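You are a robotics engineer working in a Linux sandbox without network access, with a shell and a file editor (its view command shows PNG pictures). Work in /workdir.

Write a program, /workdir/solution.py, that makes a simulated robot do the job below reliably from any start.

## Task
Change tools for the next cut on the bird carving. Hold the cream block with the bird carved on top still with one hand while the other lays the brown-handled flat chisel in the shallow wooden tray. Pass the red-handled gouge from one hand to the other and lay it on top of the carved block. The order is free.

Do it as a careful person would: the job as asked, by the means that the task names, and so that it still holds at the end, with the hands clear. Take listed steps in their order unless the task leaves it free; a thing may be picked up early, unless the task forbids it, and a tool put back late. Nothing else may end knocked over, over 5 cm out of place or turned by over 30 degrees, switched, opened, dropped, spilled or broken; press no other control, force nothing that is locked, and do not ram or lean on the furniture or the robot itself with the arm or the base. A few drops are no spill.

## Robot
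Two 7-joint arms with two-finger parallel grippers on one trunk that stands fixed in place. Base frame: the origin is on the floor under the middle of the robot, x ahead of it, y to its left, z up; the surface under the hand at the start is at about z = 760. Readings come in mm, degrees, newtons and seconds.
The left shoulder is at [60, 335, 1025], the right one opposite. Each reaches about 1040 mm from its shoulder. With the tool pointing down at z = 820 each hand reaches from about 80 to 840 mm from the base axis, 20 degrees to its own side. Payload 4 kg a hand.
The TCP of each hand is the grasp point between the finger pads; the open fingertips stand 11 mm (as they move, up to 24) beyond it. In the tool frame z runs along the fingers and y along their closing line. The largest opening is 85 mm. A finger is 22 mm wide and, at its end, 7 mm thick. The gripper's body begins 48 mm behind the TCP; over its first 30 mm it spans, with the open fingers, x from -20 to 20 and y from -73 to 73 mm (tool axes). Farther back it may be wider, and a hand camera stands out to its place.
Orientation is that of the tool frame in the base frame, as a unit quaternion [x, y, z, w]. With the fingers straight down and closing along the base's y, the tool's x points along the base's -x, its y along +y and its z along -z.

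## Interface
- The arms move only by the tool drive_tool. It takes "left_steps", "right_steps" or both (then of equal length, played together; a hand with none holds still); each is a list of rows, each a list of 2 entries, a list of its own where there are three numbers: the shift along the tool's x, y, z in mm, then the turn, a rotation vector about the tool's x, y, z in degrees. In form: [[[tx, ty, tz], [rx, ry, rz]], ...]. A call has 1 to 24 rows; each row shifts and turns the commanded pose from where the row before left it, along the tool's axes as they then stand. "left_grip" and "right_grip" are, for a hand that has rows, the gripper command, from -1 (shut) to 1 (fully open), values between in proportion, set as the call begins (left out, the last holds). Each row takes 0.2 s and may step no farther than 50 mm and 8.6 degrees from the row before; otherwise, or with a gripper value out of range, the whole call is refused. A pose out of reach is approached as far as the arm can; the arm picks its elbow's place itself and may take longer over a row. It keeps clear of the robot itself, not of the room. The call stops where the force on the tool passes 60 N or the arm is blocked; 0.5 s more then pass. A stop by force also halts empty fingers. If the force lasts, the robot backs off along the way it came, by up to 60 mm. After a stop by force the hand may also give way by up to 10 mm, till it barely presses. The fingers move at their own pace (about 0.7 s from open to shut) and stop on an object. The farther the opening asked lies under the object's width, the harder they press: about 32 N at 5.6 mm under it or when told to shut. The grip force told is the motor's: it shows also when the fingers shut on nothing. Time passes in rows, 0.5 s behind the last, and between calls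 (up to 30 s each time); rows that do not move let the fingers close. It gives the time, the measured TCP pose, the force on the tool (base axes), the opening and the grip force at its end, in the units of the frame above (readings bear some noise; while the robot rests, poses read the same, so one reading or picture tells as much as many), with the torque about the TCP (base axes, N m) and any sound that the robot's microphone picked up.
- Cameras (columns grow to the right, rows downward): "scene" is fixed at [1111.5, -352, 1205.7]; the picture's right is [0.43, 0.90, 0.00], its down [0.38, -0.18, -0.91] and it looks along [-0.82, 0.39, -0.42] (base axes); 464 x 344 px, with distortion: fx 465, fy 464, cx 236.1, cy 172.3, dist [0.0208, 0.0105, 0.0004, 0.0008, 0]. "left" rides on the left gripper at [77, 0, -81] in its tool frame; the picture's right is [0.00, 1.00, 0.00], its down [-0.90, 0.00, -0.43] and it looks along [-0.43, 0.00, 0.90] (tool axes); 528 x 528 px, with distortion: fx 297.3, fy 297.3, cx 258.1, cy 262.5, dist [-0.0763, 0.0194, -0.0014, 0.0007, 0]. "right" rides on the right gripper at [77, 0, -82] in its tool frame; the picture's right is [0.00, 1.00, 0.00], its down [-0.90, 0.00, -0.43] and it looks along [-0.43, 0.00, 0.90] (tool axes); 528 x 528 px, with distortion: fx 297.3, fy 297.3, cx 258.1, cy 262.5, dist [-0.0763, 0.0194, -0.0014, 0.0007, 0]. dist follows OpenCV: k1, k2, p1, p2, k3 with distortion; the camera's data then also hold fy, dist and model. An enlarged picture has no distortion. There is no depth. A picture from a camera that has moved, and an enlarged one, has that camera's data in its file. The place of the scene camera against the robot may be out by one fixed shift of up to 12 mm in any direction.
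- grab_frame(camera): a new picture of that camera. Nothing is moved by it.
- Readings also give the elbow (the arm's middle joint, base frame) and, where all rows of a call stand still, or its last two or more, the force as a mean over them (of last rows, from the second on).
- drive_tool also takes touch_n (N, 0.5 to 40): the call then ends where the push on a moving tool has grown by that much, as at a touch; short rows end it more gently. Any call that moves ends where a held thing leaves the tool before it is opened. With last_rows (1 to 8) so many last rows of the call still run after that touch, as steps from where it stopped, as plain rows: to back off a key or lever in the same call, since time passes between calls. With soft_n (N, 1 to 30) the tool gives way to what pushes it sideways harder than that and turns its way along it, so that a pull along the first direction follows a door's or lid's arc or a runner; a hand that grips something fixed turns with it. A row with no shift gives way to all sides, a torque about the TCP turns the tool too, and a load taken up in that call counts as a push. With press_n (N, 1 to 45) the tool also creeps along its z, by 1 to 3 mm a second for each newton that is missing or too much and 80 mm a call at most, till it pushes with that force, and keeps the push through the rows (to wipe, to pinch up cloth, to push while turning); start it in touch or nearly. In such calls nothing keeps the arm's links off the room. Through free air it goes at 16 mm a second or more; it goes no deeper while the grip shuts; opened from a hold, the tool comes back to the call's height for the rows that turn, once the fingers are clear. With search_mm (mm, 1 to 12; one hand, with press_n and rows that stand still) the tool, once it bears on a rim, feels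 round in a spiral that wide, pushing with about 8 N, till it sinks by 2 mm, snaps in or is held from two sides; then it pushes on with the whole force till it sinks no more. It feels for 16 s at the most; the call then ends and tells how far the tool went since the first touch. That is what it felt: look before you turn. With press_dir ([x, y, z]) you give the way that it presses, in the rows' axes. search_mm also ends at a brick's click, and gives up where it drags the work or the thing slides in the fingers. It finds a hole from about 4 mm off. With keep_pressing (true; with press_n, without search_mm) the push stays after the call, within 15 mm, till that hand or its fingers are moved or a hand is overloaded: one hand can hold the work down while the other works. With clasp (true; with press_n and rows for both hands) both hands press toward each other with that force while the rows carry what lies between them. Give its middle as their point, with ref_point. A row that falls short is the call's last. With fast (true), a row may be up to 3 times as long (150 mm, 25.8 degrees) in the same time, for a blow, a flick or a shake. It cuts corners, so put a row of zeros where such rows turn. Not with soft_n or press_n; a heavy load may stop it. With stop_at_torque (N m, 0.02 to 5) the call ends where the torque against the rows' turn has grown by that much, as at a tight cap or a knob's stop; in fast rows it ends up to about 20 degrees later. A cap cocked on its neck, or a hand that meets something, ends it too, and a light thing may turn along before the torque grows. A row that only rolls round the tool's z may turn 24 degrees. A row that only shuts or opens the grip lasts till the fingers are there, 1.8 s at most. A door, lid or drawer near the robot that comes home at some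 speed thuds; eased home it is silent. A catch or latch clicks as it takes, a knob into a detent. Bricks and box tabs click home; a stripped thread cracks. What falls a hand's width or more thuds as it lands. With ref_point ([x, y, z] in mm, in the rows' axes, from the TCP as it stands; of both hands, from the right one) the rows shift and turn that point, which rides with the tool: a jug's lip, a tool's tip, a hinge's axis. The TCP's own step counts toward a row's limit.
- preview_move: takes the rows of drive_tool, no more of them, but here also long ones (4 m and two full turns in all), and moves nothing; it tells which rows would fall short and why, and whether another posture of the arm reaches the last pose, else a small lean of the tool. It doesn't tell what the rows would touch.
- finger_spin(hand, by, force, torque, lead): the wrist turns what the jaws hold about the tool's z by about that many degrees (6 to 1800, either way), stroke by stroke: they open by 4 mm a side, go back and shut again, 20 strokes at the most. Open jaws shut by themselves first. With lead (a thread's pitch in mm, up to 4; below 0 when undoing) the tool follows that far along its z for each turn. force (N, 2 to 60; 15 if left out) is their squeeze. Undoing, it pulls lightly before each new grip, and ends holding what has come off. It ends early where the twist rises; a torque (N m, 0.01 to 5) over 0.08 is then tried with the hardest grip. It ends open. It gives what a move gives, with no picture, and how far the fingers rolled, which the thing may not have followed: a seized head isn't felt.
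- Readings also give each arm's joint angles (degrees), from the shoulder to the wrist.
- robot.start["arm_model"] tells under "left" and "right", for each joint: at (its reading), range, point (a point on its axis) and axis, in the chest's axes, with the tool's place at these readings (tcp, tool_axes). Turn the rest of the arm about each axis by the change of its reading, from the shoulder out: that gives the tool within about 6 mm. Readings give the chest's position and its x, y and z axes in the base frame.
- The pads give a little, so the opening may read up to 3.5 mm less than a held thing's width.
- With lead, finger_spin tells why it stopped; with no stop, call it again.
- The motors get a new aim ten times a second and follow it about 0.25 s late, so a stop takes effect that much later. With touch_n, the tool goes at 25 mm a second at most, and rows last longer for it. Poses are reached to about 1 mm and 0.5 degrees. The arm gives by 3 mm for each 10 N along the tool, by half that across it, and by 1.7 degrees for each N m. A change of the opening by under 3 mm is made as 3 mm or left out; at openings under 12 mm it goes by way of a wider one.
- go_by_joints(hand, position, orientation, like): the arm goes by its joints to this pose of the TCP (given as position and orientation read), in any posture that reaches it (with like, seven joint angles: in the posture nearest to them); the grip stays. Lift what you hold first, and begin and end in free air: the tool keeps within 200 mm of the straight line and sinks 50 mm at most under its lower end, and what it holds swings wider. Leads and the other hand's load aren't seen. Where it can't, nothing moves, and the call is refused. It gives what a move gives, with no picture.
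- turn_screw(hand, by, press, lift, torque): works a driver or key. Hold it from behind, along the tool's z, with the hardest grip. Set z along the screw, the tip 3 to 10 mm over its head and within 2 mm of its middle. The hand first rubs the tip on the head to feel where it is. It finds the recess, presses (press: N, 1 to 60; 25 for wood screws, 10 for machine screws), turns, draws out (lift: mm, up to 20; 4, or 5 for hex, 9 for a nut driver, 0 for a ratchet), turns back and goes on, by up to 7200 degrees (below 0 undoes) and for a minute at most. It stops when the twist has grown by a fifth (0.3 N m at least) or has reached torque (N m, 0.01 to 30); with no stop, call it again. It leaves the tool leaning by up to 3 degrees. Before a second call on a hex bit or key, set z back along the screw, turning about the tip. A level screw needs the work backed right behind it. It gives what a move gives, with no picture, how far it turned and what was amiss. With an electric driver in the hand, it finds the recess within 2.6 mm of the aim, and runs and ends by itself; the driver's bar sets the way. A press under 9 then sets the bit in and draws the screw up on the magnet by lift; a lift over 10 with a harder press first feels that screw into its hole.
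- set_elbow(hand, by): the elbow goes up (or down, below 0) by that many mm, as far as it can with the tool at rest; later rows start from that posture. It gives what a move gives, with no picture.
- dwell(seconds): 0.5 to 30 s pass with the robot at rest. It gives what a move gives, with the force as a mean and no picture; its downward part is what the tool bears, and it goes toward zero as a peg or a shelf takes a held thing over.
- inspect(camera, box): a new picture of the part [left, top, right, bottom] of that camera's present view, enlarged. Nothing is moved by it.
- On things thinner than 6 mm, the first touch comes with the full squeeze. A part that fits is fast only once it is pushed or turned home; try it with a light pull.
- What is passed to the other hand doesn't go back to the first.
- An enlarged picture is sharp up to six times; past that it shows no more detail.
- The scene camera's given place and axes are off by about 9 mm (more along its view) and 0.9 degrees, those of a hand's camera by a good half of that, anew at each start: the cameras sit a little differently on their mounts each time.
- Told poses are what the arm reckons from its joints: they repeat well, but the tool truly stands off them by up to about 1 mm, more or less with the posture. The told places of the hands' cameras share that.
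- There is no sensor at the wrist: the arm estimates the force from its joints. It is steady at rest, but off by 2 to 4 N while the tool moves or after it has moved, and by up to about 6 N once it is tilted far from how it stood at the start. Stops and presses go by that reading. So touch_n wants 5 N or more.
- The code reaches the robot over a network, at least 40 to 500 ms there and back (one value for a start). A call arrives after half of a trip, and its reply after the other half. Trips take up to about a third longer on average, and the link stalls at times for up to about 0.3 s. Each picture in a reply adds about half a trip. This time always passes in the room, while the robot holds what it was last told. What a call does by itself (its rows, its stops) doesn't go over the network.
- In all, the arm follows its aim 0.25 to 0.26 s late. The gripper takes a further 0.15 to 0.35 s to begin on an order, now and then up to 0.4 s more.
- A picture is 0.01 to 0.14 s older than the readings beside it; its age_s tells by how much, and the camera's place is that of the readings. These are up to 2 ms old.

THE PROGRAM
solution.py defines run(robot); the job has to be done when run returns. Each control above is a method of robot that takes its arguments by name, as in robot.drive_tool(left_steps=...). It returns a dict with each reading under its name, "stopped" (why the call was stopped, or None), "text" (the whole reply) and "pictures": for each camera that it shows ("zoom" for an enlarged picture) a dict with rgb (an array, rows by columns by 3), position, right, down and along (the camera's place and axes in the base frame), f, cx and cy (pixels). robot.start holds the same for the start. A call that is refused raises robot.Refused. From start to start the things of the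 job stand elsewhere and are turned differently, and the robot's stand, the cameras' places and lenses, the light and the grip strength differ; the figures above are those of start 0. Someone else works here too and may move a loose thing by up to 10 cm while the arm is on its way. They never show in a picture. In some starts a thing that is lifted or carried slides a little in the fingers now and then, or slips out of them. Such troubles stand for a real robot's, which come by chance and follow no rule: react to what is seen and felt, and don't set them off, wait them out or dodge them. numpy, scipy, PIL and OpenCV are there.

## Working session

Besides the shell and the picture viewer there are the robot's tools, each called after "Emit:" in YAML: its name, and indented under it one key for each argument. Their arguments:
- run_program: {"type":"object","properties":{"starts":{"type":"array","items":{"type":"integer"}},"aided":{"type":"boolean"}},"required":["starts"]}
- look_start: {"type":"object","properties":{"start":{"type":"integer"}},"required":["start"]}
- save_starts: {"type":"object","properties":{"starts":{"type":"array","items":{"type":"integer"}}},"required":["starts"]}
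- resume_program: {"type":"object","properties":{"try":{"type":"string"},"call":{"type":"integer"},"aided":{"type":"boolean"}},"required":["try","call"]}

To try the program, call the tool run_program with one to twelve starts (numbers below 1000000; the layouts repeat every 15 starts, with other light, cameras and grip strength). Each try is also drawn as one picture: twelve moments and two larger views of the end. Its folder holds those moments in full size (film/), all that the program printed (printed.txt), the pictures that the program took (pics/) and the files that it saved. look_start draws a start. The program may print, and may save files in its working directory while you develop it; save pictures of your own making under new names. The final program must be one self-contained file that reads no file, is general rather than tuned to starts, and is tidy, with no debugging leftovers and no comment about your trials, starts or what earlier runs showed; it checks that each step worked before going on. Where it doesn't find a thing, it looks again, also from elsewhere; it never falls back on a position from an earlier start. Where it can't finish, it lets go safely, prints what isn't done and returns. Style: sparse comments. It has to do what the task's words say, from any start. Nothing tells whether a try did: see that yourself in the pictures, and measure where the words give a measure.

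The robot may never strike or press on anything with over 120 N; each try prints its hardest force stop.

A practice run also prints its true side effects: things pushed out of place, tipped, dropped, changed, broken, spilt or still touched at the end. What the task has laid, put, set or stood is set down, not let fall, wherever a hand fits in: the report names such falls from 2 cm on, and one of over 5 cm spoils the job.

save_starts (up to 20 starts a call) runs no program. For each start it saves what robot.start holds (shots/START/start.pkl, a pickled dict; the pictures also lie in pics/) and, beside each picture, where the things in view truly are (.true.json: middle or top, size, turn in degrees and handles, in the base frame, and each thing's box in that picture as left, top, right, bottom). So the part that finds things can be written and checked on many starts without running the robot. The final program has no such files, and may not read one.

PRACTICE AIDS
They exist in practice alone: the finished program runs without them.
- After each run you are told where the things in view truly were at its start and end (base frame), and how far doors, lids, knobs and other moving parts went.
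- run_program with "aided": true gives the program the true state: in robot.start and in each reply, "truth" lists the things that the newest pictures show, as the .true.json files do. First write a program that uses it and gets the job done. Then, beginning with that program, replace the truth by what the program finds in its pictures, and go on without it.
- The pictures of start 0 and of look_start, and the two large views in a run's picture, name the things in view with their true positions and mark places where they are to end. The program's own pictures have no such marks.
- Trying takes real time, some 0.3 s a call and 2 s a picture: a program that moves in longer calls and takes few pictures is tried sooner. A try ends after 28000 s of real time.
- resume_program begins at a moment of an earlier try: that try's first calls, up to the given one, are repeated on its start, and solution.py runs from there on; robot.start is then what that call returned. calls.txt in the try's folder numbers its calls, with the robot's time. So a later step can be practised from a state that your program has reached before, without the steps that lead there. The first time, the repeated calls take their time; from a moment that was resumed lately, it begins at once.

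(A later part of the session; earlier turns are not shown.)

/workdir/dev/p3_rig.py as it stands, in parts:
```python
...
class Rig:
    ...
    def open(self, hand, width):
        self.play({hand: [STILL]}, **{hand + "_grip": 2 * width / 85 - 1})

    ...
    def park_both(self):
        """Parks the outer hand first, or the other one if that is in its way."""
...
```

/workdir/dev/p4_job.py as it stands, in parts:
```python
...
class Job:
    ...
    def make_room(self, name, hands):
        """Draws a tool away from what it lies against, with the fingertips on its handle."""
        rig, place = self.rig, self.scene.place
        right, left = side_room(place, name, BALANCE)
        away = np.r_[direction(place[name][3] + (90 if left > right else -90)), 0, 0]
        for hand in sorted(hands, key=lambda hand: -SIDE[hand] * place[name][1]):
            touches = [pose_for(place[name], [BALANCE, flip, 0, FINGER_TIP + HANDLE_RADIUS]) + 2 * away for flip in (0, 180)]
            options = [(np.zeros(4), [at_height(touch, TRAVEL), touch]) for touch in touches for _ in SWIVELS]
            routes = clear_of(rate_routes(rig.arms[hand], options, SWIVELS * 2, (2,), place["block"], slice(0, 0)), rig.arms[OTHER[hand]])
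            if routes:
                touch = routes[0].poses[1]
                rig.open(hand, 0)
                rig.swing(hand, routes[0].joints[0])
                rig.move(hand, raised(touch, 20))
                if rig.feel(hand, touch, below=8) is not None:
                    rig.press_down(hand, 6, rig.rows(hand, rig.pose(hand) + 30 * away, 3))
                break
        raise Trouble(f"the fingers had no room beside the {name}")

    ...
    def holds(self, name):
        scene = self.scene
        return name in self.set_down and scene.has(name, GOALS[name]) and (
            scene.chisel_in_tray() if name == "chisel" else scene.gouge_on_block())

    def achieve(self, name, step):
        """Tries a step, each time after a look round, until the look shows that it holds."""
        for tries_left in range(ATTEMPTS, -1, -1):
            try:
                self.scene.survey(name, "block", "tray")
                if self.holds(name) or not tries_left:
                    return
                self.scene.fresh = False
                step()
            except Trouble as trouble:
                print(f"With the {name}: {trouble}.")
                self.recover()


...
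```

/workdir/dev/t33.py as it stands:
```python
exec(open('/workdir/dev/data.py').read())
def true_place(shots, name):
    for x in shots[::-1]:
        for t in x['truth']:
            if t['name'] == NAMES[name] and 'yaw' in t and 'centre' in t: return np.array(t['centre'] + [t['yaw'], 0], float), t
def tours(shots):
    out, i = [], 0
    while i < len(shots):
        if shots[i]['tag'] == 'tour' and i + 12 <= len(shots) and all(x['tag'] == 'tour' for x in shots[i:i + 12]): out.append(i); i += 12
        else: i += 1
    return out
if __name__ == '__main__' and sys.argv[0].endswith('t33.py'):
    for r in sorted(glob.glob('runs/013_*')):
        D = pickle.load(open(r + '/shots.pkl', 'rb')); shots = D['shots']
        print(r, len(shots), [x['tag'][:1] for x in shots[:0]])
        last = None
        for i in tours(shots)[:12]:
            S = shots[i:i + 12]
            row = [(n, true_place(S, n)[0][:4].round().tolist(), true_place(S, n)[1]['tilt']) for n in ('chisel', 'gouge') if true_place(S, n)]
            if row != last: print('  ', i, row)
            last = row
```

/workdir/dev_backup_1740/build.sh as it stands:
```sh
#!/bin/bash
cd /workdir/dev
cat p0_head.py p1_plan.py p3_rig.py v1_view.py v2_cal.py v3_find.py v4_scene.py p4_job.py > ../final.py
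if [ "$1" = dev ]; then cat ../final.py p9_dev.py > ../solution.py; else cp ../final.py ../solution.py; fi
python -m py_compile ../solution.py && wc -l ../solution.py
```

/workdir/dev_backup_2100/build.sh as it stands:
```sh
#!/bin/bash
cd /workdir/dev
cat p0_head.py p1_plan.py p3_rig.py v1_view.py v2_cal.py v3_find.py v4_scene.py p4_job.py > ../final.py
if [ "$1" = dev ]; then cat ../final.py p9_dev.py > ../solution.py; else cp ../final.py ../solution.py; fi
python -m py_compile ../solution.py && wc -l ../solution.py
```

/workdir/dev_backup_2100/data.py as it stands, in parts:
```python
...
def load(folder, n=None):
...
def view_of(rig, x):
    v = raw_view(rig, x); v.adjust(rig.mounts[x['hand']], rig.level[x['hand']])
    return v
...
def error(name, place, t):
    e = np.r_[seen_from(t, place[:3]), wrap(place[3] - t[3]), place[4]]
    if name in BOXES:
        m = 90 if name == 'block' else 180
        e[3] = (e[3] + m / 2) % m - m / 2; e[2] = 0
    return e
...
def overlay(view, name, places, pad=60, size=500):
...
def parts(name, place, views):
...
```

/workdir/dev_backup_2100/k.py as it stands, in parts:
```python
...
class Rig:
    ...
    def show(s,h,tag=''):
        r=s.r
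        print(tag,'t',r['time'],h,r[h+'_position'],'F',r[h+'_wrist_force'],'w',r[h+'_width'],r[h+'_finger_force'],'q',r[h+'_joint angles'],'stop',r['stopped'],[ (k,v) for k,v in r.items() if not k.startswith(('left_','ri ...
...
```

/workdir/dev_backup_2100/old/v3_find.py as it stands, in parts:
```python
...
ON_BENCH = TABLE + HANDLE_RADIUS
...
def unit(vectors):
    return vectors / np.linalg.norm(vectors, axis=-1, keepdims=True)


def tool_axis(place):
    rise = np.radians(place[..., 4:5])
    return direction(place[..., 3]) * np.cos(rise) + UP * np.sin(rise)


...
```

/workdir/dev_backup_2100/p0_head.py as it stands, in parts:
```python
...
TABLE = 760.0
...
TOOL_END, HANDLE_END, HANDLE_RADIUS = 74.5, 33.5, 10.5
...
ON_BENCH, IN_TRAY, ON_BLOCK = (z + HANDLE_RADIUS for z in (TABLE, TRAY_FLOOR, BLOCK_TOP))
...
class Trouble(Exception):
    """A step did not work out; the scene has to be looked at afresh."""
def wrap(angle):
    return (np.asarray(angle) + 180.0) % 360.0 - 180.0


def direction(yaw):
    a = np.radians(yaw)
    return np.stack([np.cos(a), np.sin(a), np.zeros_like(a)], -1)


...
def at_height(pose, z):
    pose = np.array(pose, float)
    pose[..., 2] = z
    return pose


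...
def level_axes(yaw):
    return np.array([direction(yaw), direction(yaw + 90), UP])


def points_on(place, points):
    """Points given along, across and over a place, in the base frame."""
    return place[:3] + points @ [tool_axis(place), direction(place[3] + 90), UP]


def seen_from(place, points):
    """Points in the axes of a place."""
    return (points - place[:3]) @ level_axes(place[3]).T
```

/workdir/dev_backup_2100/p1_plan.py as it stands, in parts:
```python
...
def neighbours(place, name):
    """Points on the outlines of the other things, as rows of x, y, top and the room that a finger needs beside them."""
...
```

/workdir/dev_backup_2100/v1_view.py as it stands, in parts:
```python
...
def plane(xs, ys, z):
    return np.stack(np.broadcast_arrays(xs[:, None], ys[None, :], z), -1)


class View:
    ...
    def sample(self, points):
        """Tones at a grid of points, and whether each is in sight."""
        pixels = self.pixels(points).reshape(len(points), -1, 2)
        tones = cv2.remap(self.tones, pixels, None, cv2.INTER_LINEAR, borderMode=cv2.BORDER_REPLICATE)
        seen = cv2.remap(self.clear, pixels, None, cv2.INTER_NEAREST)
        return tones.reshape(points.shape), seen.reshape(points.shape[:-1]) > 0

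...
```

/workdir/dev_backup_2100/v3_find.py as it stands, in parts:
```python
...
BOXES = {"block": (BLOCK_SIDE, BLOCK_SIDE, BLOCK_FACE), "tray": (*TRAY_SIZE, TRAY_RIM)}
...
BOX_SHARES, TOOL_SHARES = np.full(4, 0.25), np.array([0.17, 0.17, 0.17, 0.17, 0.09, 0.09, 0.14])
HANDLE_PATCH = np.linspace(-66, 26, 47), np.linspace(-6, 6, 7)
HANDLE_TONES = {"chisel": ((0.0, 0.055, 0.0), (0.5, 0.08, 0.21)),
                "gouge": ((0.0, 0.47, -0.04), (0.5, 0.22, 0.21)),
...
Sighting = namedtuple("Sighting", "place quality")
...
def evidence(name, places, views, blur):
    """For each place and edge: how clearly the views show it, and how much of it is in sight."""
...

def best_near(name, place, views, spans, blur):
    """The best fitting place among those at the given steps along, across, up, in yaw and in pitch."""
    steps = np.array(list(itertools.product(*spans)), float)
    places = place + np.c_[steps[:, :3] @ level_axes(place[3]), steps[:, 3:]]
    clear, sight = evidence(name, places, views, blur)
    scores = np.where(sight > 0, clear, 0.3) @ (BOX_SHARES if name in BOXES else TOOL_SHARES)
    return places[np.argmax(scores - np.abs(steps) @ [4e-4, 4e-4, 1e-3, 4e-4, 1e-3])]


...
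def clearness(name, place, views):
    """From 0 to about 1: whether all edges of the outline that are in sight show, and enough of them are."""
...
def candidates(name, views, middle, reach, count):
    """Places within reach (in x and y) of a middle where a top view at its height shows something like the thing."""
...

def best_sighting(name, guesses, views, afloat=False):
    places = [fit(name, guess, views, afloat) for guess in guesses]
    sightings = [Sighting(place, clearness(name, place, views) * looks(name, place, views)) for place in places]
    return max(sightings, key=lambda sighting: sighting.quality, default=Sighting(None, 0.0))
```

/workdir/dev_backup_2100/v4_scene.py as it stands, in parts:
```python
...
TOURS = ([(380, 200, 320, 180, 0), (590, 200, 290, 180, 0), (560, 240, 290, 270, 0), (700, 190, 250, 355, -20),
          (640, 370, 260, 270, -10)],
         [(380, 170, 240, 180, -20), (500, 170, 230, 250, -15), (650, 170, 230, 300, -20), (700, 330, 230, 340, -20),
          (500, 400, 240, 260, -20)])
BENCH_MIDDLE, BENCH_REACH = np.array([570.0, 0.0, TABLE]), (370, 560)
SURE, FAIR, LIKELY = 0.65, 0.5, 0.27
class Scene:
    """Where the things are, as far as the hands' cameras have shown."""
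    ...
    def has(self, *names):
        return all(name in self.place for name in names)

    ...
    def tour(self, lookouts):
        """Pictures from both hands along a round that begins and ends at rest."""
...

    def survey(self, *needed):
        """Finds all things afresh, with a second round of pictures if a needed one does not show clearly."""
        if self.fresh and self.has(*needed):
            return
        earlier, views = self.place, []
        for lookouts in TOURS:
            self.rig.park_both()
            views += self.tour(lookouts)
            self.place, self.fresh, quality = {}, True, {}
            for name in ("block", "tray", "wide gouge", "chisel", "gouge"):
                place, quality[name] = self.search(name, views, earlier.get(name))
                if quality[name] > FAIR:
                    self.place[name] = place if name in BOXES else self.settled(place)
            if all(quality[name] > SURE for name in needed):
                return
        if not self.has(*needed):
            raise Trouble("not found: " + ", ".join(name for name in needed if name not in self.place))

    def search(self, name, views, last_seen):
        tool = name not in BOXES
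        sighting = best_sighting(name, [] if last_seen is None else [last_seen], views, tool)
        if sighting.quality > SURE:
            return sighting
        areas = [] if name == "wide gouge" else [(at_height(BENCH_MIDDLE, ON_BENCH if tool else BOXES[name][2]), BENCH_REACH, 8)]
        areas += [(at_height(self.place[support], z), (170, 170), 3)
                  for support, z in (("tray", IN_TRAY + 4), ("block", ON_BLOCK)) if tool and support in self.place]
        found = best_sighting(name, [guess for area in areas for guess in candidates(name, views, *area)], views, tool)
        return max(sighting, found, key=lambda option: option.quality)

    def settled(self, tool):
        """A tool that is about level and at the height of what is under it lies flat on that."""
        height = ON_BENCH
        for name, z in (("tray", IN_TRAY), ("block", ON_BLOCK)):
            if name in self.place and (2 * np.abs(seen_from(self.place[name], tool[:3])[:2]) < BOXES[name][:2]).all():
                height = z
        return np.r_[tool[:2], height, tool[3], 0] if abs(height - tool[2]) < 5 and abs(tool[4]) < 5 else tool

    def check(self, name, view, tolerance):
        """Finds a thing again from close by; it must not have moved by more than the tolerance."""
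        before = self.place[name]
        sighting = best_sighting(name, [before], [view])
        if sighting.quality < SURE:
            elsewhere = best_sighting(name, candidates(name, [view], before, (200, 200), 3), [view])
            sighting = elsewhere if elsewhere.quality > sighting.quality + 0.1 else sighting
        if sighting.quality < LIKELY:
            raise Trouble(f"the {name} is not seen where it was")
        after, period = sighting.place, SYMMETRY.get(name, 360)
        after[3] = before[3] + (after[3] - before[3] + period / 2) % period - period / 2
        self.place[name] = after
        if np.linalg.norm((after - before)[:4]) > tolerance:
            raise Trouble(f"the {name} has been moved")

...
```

```bash
cd /workdir; python - <<'E'
def sub(f, a, b):
    s = open(f).read(); assert s.count(a) == 1, (f, a, s.count(a)); open(f, 'w').write(s.replace(a, b))
F = 'dev/v3_find.py'
sub(F, '''((0.0, 0.055, 0.0), (0.5, 0.08, 0.21))''', '''((0.0, 0.04, 0.0), (0.5, 0.11, 0.21))''')
sub(F, '''def best_near(name, place, views, spans, blur):
    """The best fitting place among those at the given steps along, across, up, in yaw and in pitch."""
    steps = np.array(list(itertools.product(*spans)), float)
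    places = place + np.c_[steps[:, :3] @ level_axes(place[3]), steps[:, 3:]]
    clear, sight = evidence(name, places, views, blur)
    scores = np.where(sight > 0, clear, 0.3) @ (BOX_SHARES if name in BOXES else TOOL_SHARES)
    return places[np.argmax(scores - np.abs(steps) @ [4e-4, 4e-4, 1e-3, 4e-4, 1e-3])]
''', '''def fitness(name, places, views, blur):
    clear, sight = evidence(name, places, views, blur)
    return np.where(sight > 0, clear, 0.3) @ (BOX_SHARES if name in BOXES else TOOL_SHARES)


def best_near(name, place, views, spans, blur):
    """The best fitting place among those at the given steps along, across, up, in yaw and in pitch."""
    steps = np.array(list(itertools.product(*spans)), float)
    places = place + np.c_[steps[:, :3] @ level_axes(place[3]), steps[:, 3:]]
    return places[np.argmax(fitness(name, places, views, blur) - np.abs(steps) @ [4e-4, 4e-4, 1e-3, 4e-4, 1e-3])]
''')
sub(F, '''def best_sighting(''', '''def propped_candidates(name, views):
    """Places for a tool that leans on something: each view alone gives a plane, all of them the pitch in it."""
    tips = np.radians(np.arange(-48, 49, 3))[:, None]
    for view in views:
        middle = view.eye + view.axes[:, 2] * (TABLE + 30 - view.eye[2]) / view.axes[2, 2]
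        for guess in candidates(name, [view], middle, (220, 220), 2):
            axis, ray = tool_axis(guess), view.eye - guess[:3]
            axes = np.cos(tips) * axis + np.sin(tips) * unit(np.cross(np.cross(axis, ray), axis))
            rises = TABLE + 6 + TOOL_END * np.abs(axes[:, 2:]) - guess[2]
            angles = np.degrees([np.arctan2(axes[:, 1], axes[:, 0]), np.arcsin(axes[:, 2])])
            places = np.c_[guess[:3] + ray * rises / ray[2], angles.T]
            yield places[np.argmax(fitness(name, places, views, 2.5))]


def best_sighting(''')
S = 'dev/v4_scene.py'
s = open(S).read()
a, b = s.index('    def survey('), s.index('    def check(')
s = s[:a] + '''    def survey(self, *needed):
        """Finds all things afresh, with a second round of pictures if a needed one does not show clearly."""
        if self.fresh and self.has(*needed):
            return
        earlier, views = self.place, []
        for lookouts in TOURS:
            self.rig.park_both()
            views += self.tour(lookouts)
            self.place, self.fresh, quality = {}, True, {}
            for name in ("block", "tray", "wide gouge", "chisel", "gouge"):
                place, quality[name] = self.search(name, views, earlier.get(name))
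                if quality[name] > FAIR:
                    self.place[name] = place
            if all(quality[name] > SURE for name in needed):
                return
        if not self.has(*needed):
            raise Trouble("not found: " + ", ".join(name for name in needed if name not in self.place))

    def guesses(self, name, views, last_seen):
        """Ever wider sets of places to try: where the thing was, on all that it may lie on, and propped up."""
        if last_seen is not None:
            yield [last_seen]
        if name in BOXES:
            yield candidates(name, views, at_height(BENCH_MIDDLE, BOXES[name][2]), BENCH_REACH, 8)
            return
        if name != "wide gouge":
            yield candidates(name, views, at_height(BENCH_MIDDLE, ON_BENCH), BENCH_REACH, 8)
        for support, z in (("tray", IN_TRAY + 4), ("block", ON_BLOCK)):
            if support in self.place:
                yield candidates(name, views, at_height(self.place[support], z), (170, 170), 3)
        if name != "wide gouge":
            yield propped_candidates(name, views)

    def search(self, name, views, last_seen):
        best, tool = Sighting(None, 0.0), name not in BOXES
        for guesses in self.guesses(name, views, last_seen):
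            best = max(best, best_sighting(name, guesses, views, tool), key=lambda sighting: sighting.quality)
            if best.quality > SURE:
                break
        return self.settled(name, best, views) if tool and best.quality else best

    def settled(self, name, sighting, views):
        """A tool lies flat on what is under it, unless the views clearly show otherwise."""
        place, height = sighting.place, ON_BENCH
        for support, z in (("tray", IN_TRAY), ("block", ON_BLOCK)):
            if support in self.place and (2 * np.abs(seen_from(self.place[support], place[:3])[:2]) < BOXES[support][:2]).all():
                height = z
        flat = best_sighting(name, [np.r_[place[:2], height, place[3], 0]], views)
        return Sighting(flat.place, sighting.quality) if flat.quality > sighting.quality - 0.06 else sighting

''' + s[b:]
open(S, 'w').write(s)
E
cat > dev/t36.py <<'E'
# the whole search on recorded tours, against the truth
exec(open('/workdir/dev/t33.py').read())
CASES = [(36, 17, 'chisel'), (36, 41, 'chisel'), (36, 17, 'gouge'), (38, 34, 'gouge'), (38, 46, 'gouge'), (38, 85, 'gouge'), (38, 97, 'gouge'), (31, 17, 'chisel'), (31, 29, 'chisel'), (31, 57, 'chisel'), (40, 17, 'chisel'), (44, 98, 'gouge'), (32, 33, 'chisel'), (31, 81, 'chisel')]
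cache = {}
for s, n0, name in CASES[int(sys.argv[1])::int(sys.argv[2])]:
    r = 'runs/013_start%d' % s
    if r not in cache: cache = {r: load(r)}
    rig, shots = cache[r]
    S = shots[n0:n0 + 12]; views = [view_of(rig, x) for x in S]
    p, t = true_place(S, name)
    p = max([np.r_[p[:4], pitch] for pitch in range(-45, 46, 2)], key=lambda o: clearness(name, o, views))
    sc = Scene(rig); sc.place = {k: at_height(true_place(shots[:12], k)[0], BOXES[k][2]) for k in ('block', 'tray')}
    t0 = time.time(); f = sc.search(name, views, None)
    print(s, n0, name, 'true', p, 'q %.2f' % f.quality, error(name, f.place, p), '%.0fs' % (time.time() - t0), flush=True)
E
export OMP_NUM_THREADS=1; python dev/t36.py 0 2 > my/o0.txt 2>&1 & OMP_NUM_THREADS=1 python dev/t36.py 1 2 > my/o1.txt 2>&1; wait; cat my/o0.txt my/o1.txt
```

```text
36 17 chisel true [349. 193. 789. -83. -23.] q 0.38 [498.1 227.7 -31.   14.2   2. ] 36s
36 17 gouge true [336. 202. 771.  30.   1.] q 0.42 [-1.  -0.2 -0.5 -0.4  0. ] 30s
38 46 gouge true [ 653. -218.  803.   10.   31.] q 0.83 [-2.2 -0.2  0.   0.1 29.3] 32s
38 97 gouge true [ 828. -189.  800.   21.  -31.] q 0.80 [ -1.4  -0.3   0.6  -0.6 -30.8] 31s
31 29 chisel true [235. -70. 771.  73.  -3.] q 0.80 [-1.  -0.1 -0.5 -1.2  0. ] 9s
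40 17 chisel true [266. -33. 785.  10. -15.] q 0.74 [-1.4 -2.8 -5.5  2.8 -9. ] 10s
32 33 chisel true [ 490. -189.  776. -134.    1.] q 0.68 [ 0.9 -0.5 -0.5 -1.8  0. ] 9s
36 41 chisel true [349. 193. 789. -83. -23.] q 0.38 [498.7 228.  -33.   14.    2. ] 38s
38 34 gouge true [ 653. -218.  803.   10.   29.] q 0.89 [-1.9 -0.7 -0.7 -0.2 28.9] 34s
38 85 gouge true [ 828. -189.  800.   21.  -31.] q 0.80 [ -1.   -1.2  -3.2  -0.6 -31. ] 32s
31 17 chisel true [243. -73. 771.  73.  -1.] q 0.86 [-0.8  0.2 -0.5 -1.   0. ] 9s
31 57 chisel true [231. -68. 771.  67.  -3.] q 0.79 [-1.4 -0.7 -0.5 -3.2  0. ] 9s
44 98 gouge true [ 412. -158.  789.   75.   -1.] q 0.89 [ 0.1  0.7 -0.5  1.  -3. ] 9s
31 81 chisel true [183.   1.  57. 108.   1.] q 0.36 [-401.  -545.9  718.4  156.1    8.8] 37s
```

```bash
cd /workdir; cat > dev/t37.py <<'E'
exec(open('/workdir/dev/t33.py').read())
rig, shots = load('runs/013_start36'); name = 'chisel'
S = shots[17:29]; views = [view_of(rig, x) for x in S]
p = np.array([349, 193, 789, -83, -23.]); ims = []
print(best_sighting(name, [p], views, True))
for i, v in enumerate(views):
    if v.sample(points_on(p, plane(*HANDLE_PATCH, 0.0)))[1].mean() < 0.5: continue
    middle = v.eye + v.axes[:, 2] * (TABLE + 30 - v.eye[2]) / v.axes[2, 2]
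    print(i, middle, [(g[:2] - p[:2]).round().tolist() + [wrap(g[3] - p[3])] for g in candidates(name, [v], middle, (220, 220), 5)])
    print('    ', parts(name, p, [v]))
    ims.append(overlay(v, name, [p], 30, 330))
show('a.png', ims, 3)
E
python dev/t37.py
```

```text
Sighting(place=array([348.7, 191. , 790. , -84.2, -25. ]), quality=np.float64(0.6291930764450698))
0 [479.7 195.7 790. ] [[-3.0, 15.0, np.float64(-2.0)], [-3.0, 45.0, np.float64(178.0)], [15.0, -9.0, np.float64(178.0)], [219.0, 47.0, np.float64(-107.0)], [165.0, 139.0, np.float64(153.0)]]
     edges [0.84, 0.8, 0.62, 0.73, 0.78, 0.6, 0.56] sight [1.0, 1.0, 1.0, 1.0, 1.0, 1.0, 1.0] clearness 0.70 looks 0.79 like 0.84 handle [0.08, -0.0, 0.03] sd [0.07, 0.01, 0.02] steel [-0.35, -0.24, -0.2]
4 [562.7 324.4 790. ] [[388.0, 53.0, np.float64(28.0)], [404.0, -1.0, np.float64(-162.0)], [386.0, 23.0, np.float64(33.0)], [372.0, 79.0, np.float64(28.0)], [422.0, -29.0, np.float64(-162.0)]]
     edges [0.75, 0.7, 0.55, 0.71, 0.4, 0.55, 0.76] sight [1.0, 1.0, 1.0, 1.0, 1.0, 1.0, 1.0] clearness 0.62 looks 0.89 like 0.95 handle [-0.2, -0.07, -0.08] sd [0.06, 0.01, 0.01] steel [-0.44, -0.26, -0.24]
10 [506.6 403.5 790. ] [[-10.0, 61.0, np.float64(3.0)], [210.0, 53.0, np.float64(-112.0)], [150.0, 95.0, np.float64(163.0)], [8.0, 113.0, np.float64(-2.0)], [144.0, 65.0, np.float64(168.0)]]
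     edges [0.87, 0.81, 0.27, 0.67, 0.94, 0.71, 0.78] sight [1.0, 1.0, 1.0, 1.0, 1.0, 1.0, 1.0] clearness 0.68 looks 0.78 like 0.89 handle [0.17, -0.06, -0.03] sd [0.08, 0.02, 0.02] steel [-0.34, -0.26, -0.17]
```

View /workdir/my/a.png

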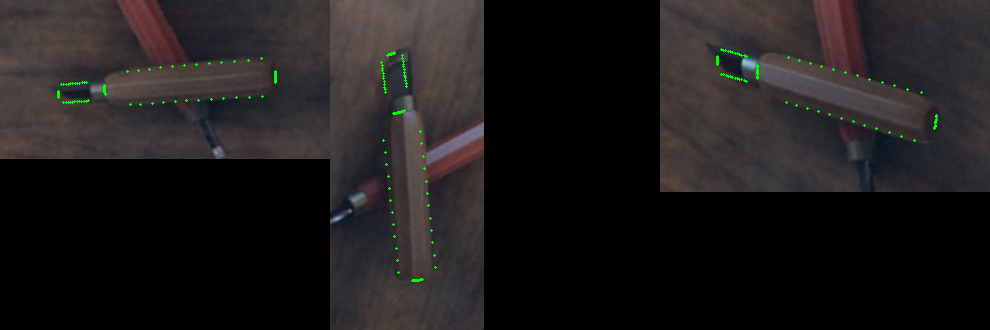

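```bash
cd /workdir; python - <<'E'
def sub(f, a, b):
    s = open(f).read(); assert s.count(a) == 1, (f, a, s.count(a)); open(f, 'w').write(s.replace(a, b))
F = 'dev/v3_find.py'
sub(F, '''    tips = np.radians(np.arange(-48, 49, 3))[:, None]
''', '''    tips, slides = (grid.reshape(-1, 1) for grid in np.meshgrid(np.radians(np.arange(-48, 49, 3)), np.arange(-20, 21, 5)))
''')
sub(F, '''            rises = TABLE + 6 + TOOL_END * np.abs(axes[:, 2:]) - guess[2]
''', '''            rises = TABLE + 4 + TOOL_END * np.abs(axes[:, 2:]) - guess[2]
''')
sub(F, '''np.c_[guess[:3] + ray * rises / ray[2], angles.T]''', '''np.c_[guess[:3] + slides * axis + rises * ray / ray[2], angles.T]''')
E
export OMP_NUM_THREADS=1; python dev/t36.py 0 2 > my/o0.txt 2>&1 & OMP_NUM_THREADS=1 python dev/t36.py 1 2 > my/o1.txt 2>&1; wait; cat my/o0.txt my/o1.txt
```

```text
36 17 chisel true [349. 193. 789. -83. -23.] q 0.64 [  0.5  -0.6  -2.1  -1.1 -20.9] 38s
36 17 gouge true [336. 202. 771.  30.   1.] q 0.43 [-1.3 -0.  -0.5 -0.5  0. ] 30s
38 46 gouge true [ 653. -218.  803.   10.   31.] q 0.83 [-2.3 -0.2  0.2  0.3 29.1] 29s
38 97 gouge true [ 828. -189.  800.   21.  -31.] q 0.80 [ -1.8  -0.6   0.7  -0.7 -31.5] 28s
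31 29 chisel true [235. -70. 771.  73.  -3.] q 0.80 [-1.  -0.1 -0.5 -1.2  0. ] 8s
40 17 chisel true [266. -33. 785.  10. -15.] q 0.74 [-1.4 -2.8 -5.5  2.8 -9. ] 11s
32 33 chisel true [ 490. -189.  776. -134.    1.] q 0.68 [ 0.9 -0.5 -0.5 -1.8  0. ] 9s
36 41 chisel true [349. 193. 789. -83. -23.] q 0.65 [  1.   -0.1   1.5  -1.  -24.8] 37s
38 34 gouge true [ 653. -218.  803.   10.   29.] q 0.89 [-1.8 -0.7 -0.7 -0.2 28.9] 33s
38 85 gouge true [ 828. -189.  800.   21.  -31.] q 0.80 [ -0.7  -0.8  -3.4  -1.1 -31.3] 29s
31 17 chisel true [243. -73. 771.  73.  -1.] q 0.86 [-0.8  0.2 -0.5 -1.   0. ] 8s
31 57 chisel true [231. -68. 771.  67.  -3.] q 0.79 [-1.4 -0.7 -0.5 -3.2  0. ] 8s
44 98 gouge true [ 412. -158.  789.   75.   -1.] q 0.89 [ 0.1  0.7 -0.5  1.  -3. ] 8s
31 81 chisel true [183.   1.  57. 108.   1.] q 0.29 [  43.2 -661.8  713.5 -161.8    0. ] 36s
```

```bash
cd /workdir; python - <<'E'
def sub(f, a, b):
    s = open(f).read(); assert s.count(a) == 1, (f, a, s.count(a)); open(f, 'w').write(s.replace(a, b))
S = 'dev/v4_scene.py'
s = open(S).read()
a, b = s.index('    def survey('), s.index('    def guesses(')
s = s[:a] + '''    def knows(self, *needed):
        """Whether the needed things are found; unless the last look round is still good, it takes up to two."""
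        return self.fresh and self.has(*needed) or self.survey(needed) or self.survey(needed)

    def survey(self, needed):
        """Finds all things afresh, with more pictures from elsewhere if a needed one does not show clearly."""
        earlier, views = self.place, []
        for lookouts in TOURS:
            self.rig.park_both()
            views += self.tour(lookouts)
            self.place, self.fresh, quality = {}, True, {}
            for name in ("block", "tray", "wide gouge", "chisel", "gouge"):
                place, quality[name] = self.search(name, views, earlier.get(name))
                stayed = quality[name] > LIKELY and name in earlier and np.linalg.norm((place - earlier[name])[:3]) < 5
                if stayed or quality[name] > FAIR:
                    self.place[name] = place
            if all(quality[name] > SURE for name in needed):
                break
        return self.has(*needed)

''' + s[b:]
open(S, 'w').write(s)
J = 'dev/p4_job.py'
sub(J, '''                self.scene.survey(name, "block", "tray")
                if self.holds(name) or not tries_left:
                    return
''', '''                if not self.scene.knows(name, "block", "tray"):
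                    print(f"The {name}, the block and the tray are not all to be found.")
                    return
                if self.holds(name) or not tries_left:
                    return
''')
sub(J, '''        away = np.r_[direction(place[name][3] + (90 if left > right else -90)), 0, 0]
''', '''        away = np.r_[direction(place[name][3] + (90 if left > right else -90)), 0, 0]
        if away[0] < -0.3 and place[name][0] < neighbours(place, name)[:, 0].min() + 10:
            raise Trouble(f"the {name} lies too near the bench's edge to be drawn clear")
''')
E
cat > dev/t38.py <<'E'
# first surveys of all recorded runs: true quality and the best false one over all guesses
exec(open('/workdir/dev/t33.py').read())
runs = [r for r in sorted(glob.glob('runs/01[1-3]_*') + glob.glob('runs/00[67]_*')) if os.path.exists(r + '/shots.pkl')]
for r in runs[int(sys.argv[1])::int(sys.argv[2])]:
    rig, shots = load(r); S = shots[:12]; views = [view_of(rig, x) for x in S]
    sc = Scene(rig); sc.place = {k: at_height(true_place(S, k)[0], BOXES[k][2]) for k in ('block', 'tray')}
    row = r
    for name in ('chisel', 'gouge'):
        p = true_place(S, name)[0]; good, bad = 0, [Sighting(None, 0)]
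        for G in sc.guesses(name, views, None):
            for g in G:
                f = best_sighting(name, [g], views, True)
                if np.linalg.norm(f.place[:3] - p[:3]) < 12 and abs(wrap(f.place[3] - p[3])) < 10: good = max(good, f.quality)
                else: bad.append(f)
        b = max(bad, key=lambda f: f.quality)
        row += ' | %s %.2f false %.2f %s' % (name, good, b.quality, error(name, b.place, p).round().astype(int).tolist())
    print(row, flush=True)
E
export OMP_NUM_THREADS=1; python - <<'E'
exec(open('/workdir/dev/data.py').read())
for r in sorted(glob.glob('runs/01[1-4]_*') + glob.glob('runs/00[67]_*')):
    if os.path.exists(r + '/shots.pkl') and r not in pickle.load(open('my/mounts.pkl', 'rb')): load(r)
E
(python dev/t38.py 0 2 > my/o0.txt 2>&1 &  python dev/t38.py 1 2 > my/o1.txt 2>&1; wait); cat my/o0.txt my/o1.txt
```

```text
Still running in the background as job /tmp/bash_jobs.1000/f1a278aac88a (pid 5663).
```

```bash
cd /workdir; cat my/o0.txt my/o1.txt | sed 's/runs\///'
```

```text
006_start15 | chisel 0.82 false 0.32 [-494, 311, 18, 115, 22] | gouge 0.92 false 0.56 [-40, 0, -2, -179, -4]
007_start16 | chisel 0.81 false 0.36 [362, -142, 0, -72, 12] | gouge 0.90 false 0.49 [-43, -2, -1, -180, -6]
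007_start19 | chisel 0.78 false 0.44 [-7, 2, 10, -7, -2] | gouge 0.91 false 0.52 [-42, -1, -1, -177, -5]
007_start22 | chisel 0.75 false 0.31 [-508, 348, 15, 114, 14] | gouge 0.91 false 0.55 [-44, 0, 0, -180, -5]
007_start28 | chisel 0.67 false 0.28 [-45, -379, 12, 149, -19] | gouge 0.89 false 0.51 [-43, -1, 2, 180, -3]
011_start18 | chisel 0.81 false 0.40 [334, -149, -1, -66, 11] | gouge 0.91 false 0.46 [-42, 0, -2, 180, -4]
011_start23 | chisel 0.73 false 0.34 [158, 248, 1, 141, -2] | gouge 0.91 false 0.50 [-42, 0, -2, 178, -6]
011_start27 | chisel 0.62 false 0.37 [141, 255, 2, -35, 10] | gouge 0.87 false 0.55 [-2, -6, 38, 2, -10]
011_start43 | chisel 0.69 false 0.36 [51, 280, 24, 102, -15] | gouge 0.87 false 0.51 [-43, 0, -2, -179, -8]
012_start23 | chisel 0.76 false 0.31 [-510, 350, 12, 114, 14] | gouge 0.90 false 0.50 [-42, -1, -2, 178, -6]
012_start35 | chisel 0.76 false 0.41 [-34, 29, 76, 1, 0] | gouge 0.85 false 0.51 [-42, -2, 0, -178, -3]
013_start31 | chisel 0.80 false 0.40 [359, -138, 3, -72, 12] | gouge 0.89 false 0.50 [-41, -3, -1, 180, -6]
013_start36 | chisel 0.72 false 0.34 [-40, 0, 5, -1, -7] | gouge 0.88 false 0.58 [-43, 1, 1, 177, -3]
013_start38 | chisel 0.76 false 0.35 [-155, -187, -1, -132, 3] | gouge 0.90 false 0.62 [-8, -7, 29, -7, 28]
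013_start44 | chisel 0.77 false 0.33 [-257, -208, 24, -76, 1] | gouge 0.84 false 0.51 [-42, -2, 1, -176, -6]
006_start26 | chisel 0.73 false 0.35 [156, 249, 2, 141, 1] | gouge 0.89 false 0.49 [-42, 1, -2, 180, -6]
007_start17 | chisel 0.73 false 0.42 [270, -68, 60, -58, 1] | gouge 0.90 false 0.67 [0, -3, 12, -3, 11]
007_start20 | chisel 0.78 false 0.39 [-31, 27, 74, 1, 0] | gouge 0.86 false 0.49 [-42, 1, -2, 177, -8]
007_start24 | chisel 0.79 false 0.63 [-5, 3, 19, -3, -16] | gouge 0.89 false 0.54 [-42, 2, 0, 175, 0]
007_start29 | chisel 0.79 false 0.33 [-89, -240, 56, 112, -4] | gouge 0.86 false 0.56 [-37, -3, 12, -173, -18]
011_start21 | chisel 0.77 false 0.27 [332, -132, -8, -56, 3] | gouge 0.88 false 0.59 [-41, 3, 6, 178, 0]
011_start25 | chisel 0.72 false 0.37 [-315, -141, 0, -53, 0] | gouge 0.93 false 0.63 [11, 1, -12, -1, -6]
011_start39 | chisel 0.81 false 0.63 [-5, 5, 20, -3, -17] | gouge 0.89 false 0.51 [-41, 0, -2, -179, 0]
012_start18 | chisel 0.81 false 0.49 [-18, 10, 44, 0, -4] | gouge 0.91 false 0.46 [-42, 0, -2, 180, -4]
012_start27 | chisel 0.67 false 0.39 [-40, -361, 6, -141, -2] | gouge 0.87 false 0.53 [-3, -6, 40, 2, -12]
013_start30 | chisel 0.81 false 0.31 [10, -370, 26, -143, 27] | gouge 0.90 false 0.56 [-41, 1, -3, -178, -6]
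013_start32 | chisel 0.77 false 0.45 [317, -117, 0, -52, 0] | gouge 0.89 false 0.63 [2, -6, 24, 11, -37]
013_start37 | chisel 0.76 false 0.36 [-296, 25, 15, -63, -14] | gouge 0.92 false 0.52 [-42, 0, 0, 180, -4]
013_start40 | chisel 0.72 false 0.32 [315, -121, 62, -58, 0] | gouge 0.94 false 0.54 [17, 0, -16, -1, -10]
```

```bash
cd /workdir; python - <<'E'
def sub(f, a, b):
    s = open(f).read(); assert s.count(a) == 1, (f, a, s.count(a)); open(f, 'w').write(s.replace(a, b))
sub('dev/v4_scene.py', 'return Sighting(flat.place, sighting.quality) if flat', 'return flat if flat')
E
dev/build.sh dev; cat dev/p8_scn.py >> solution.py; python -m py_compile solution.py
```

```text
1451 ../solution.py
```

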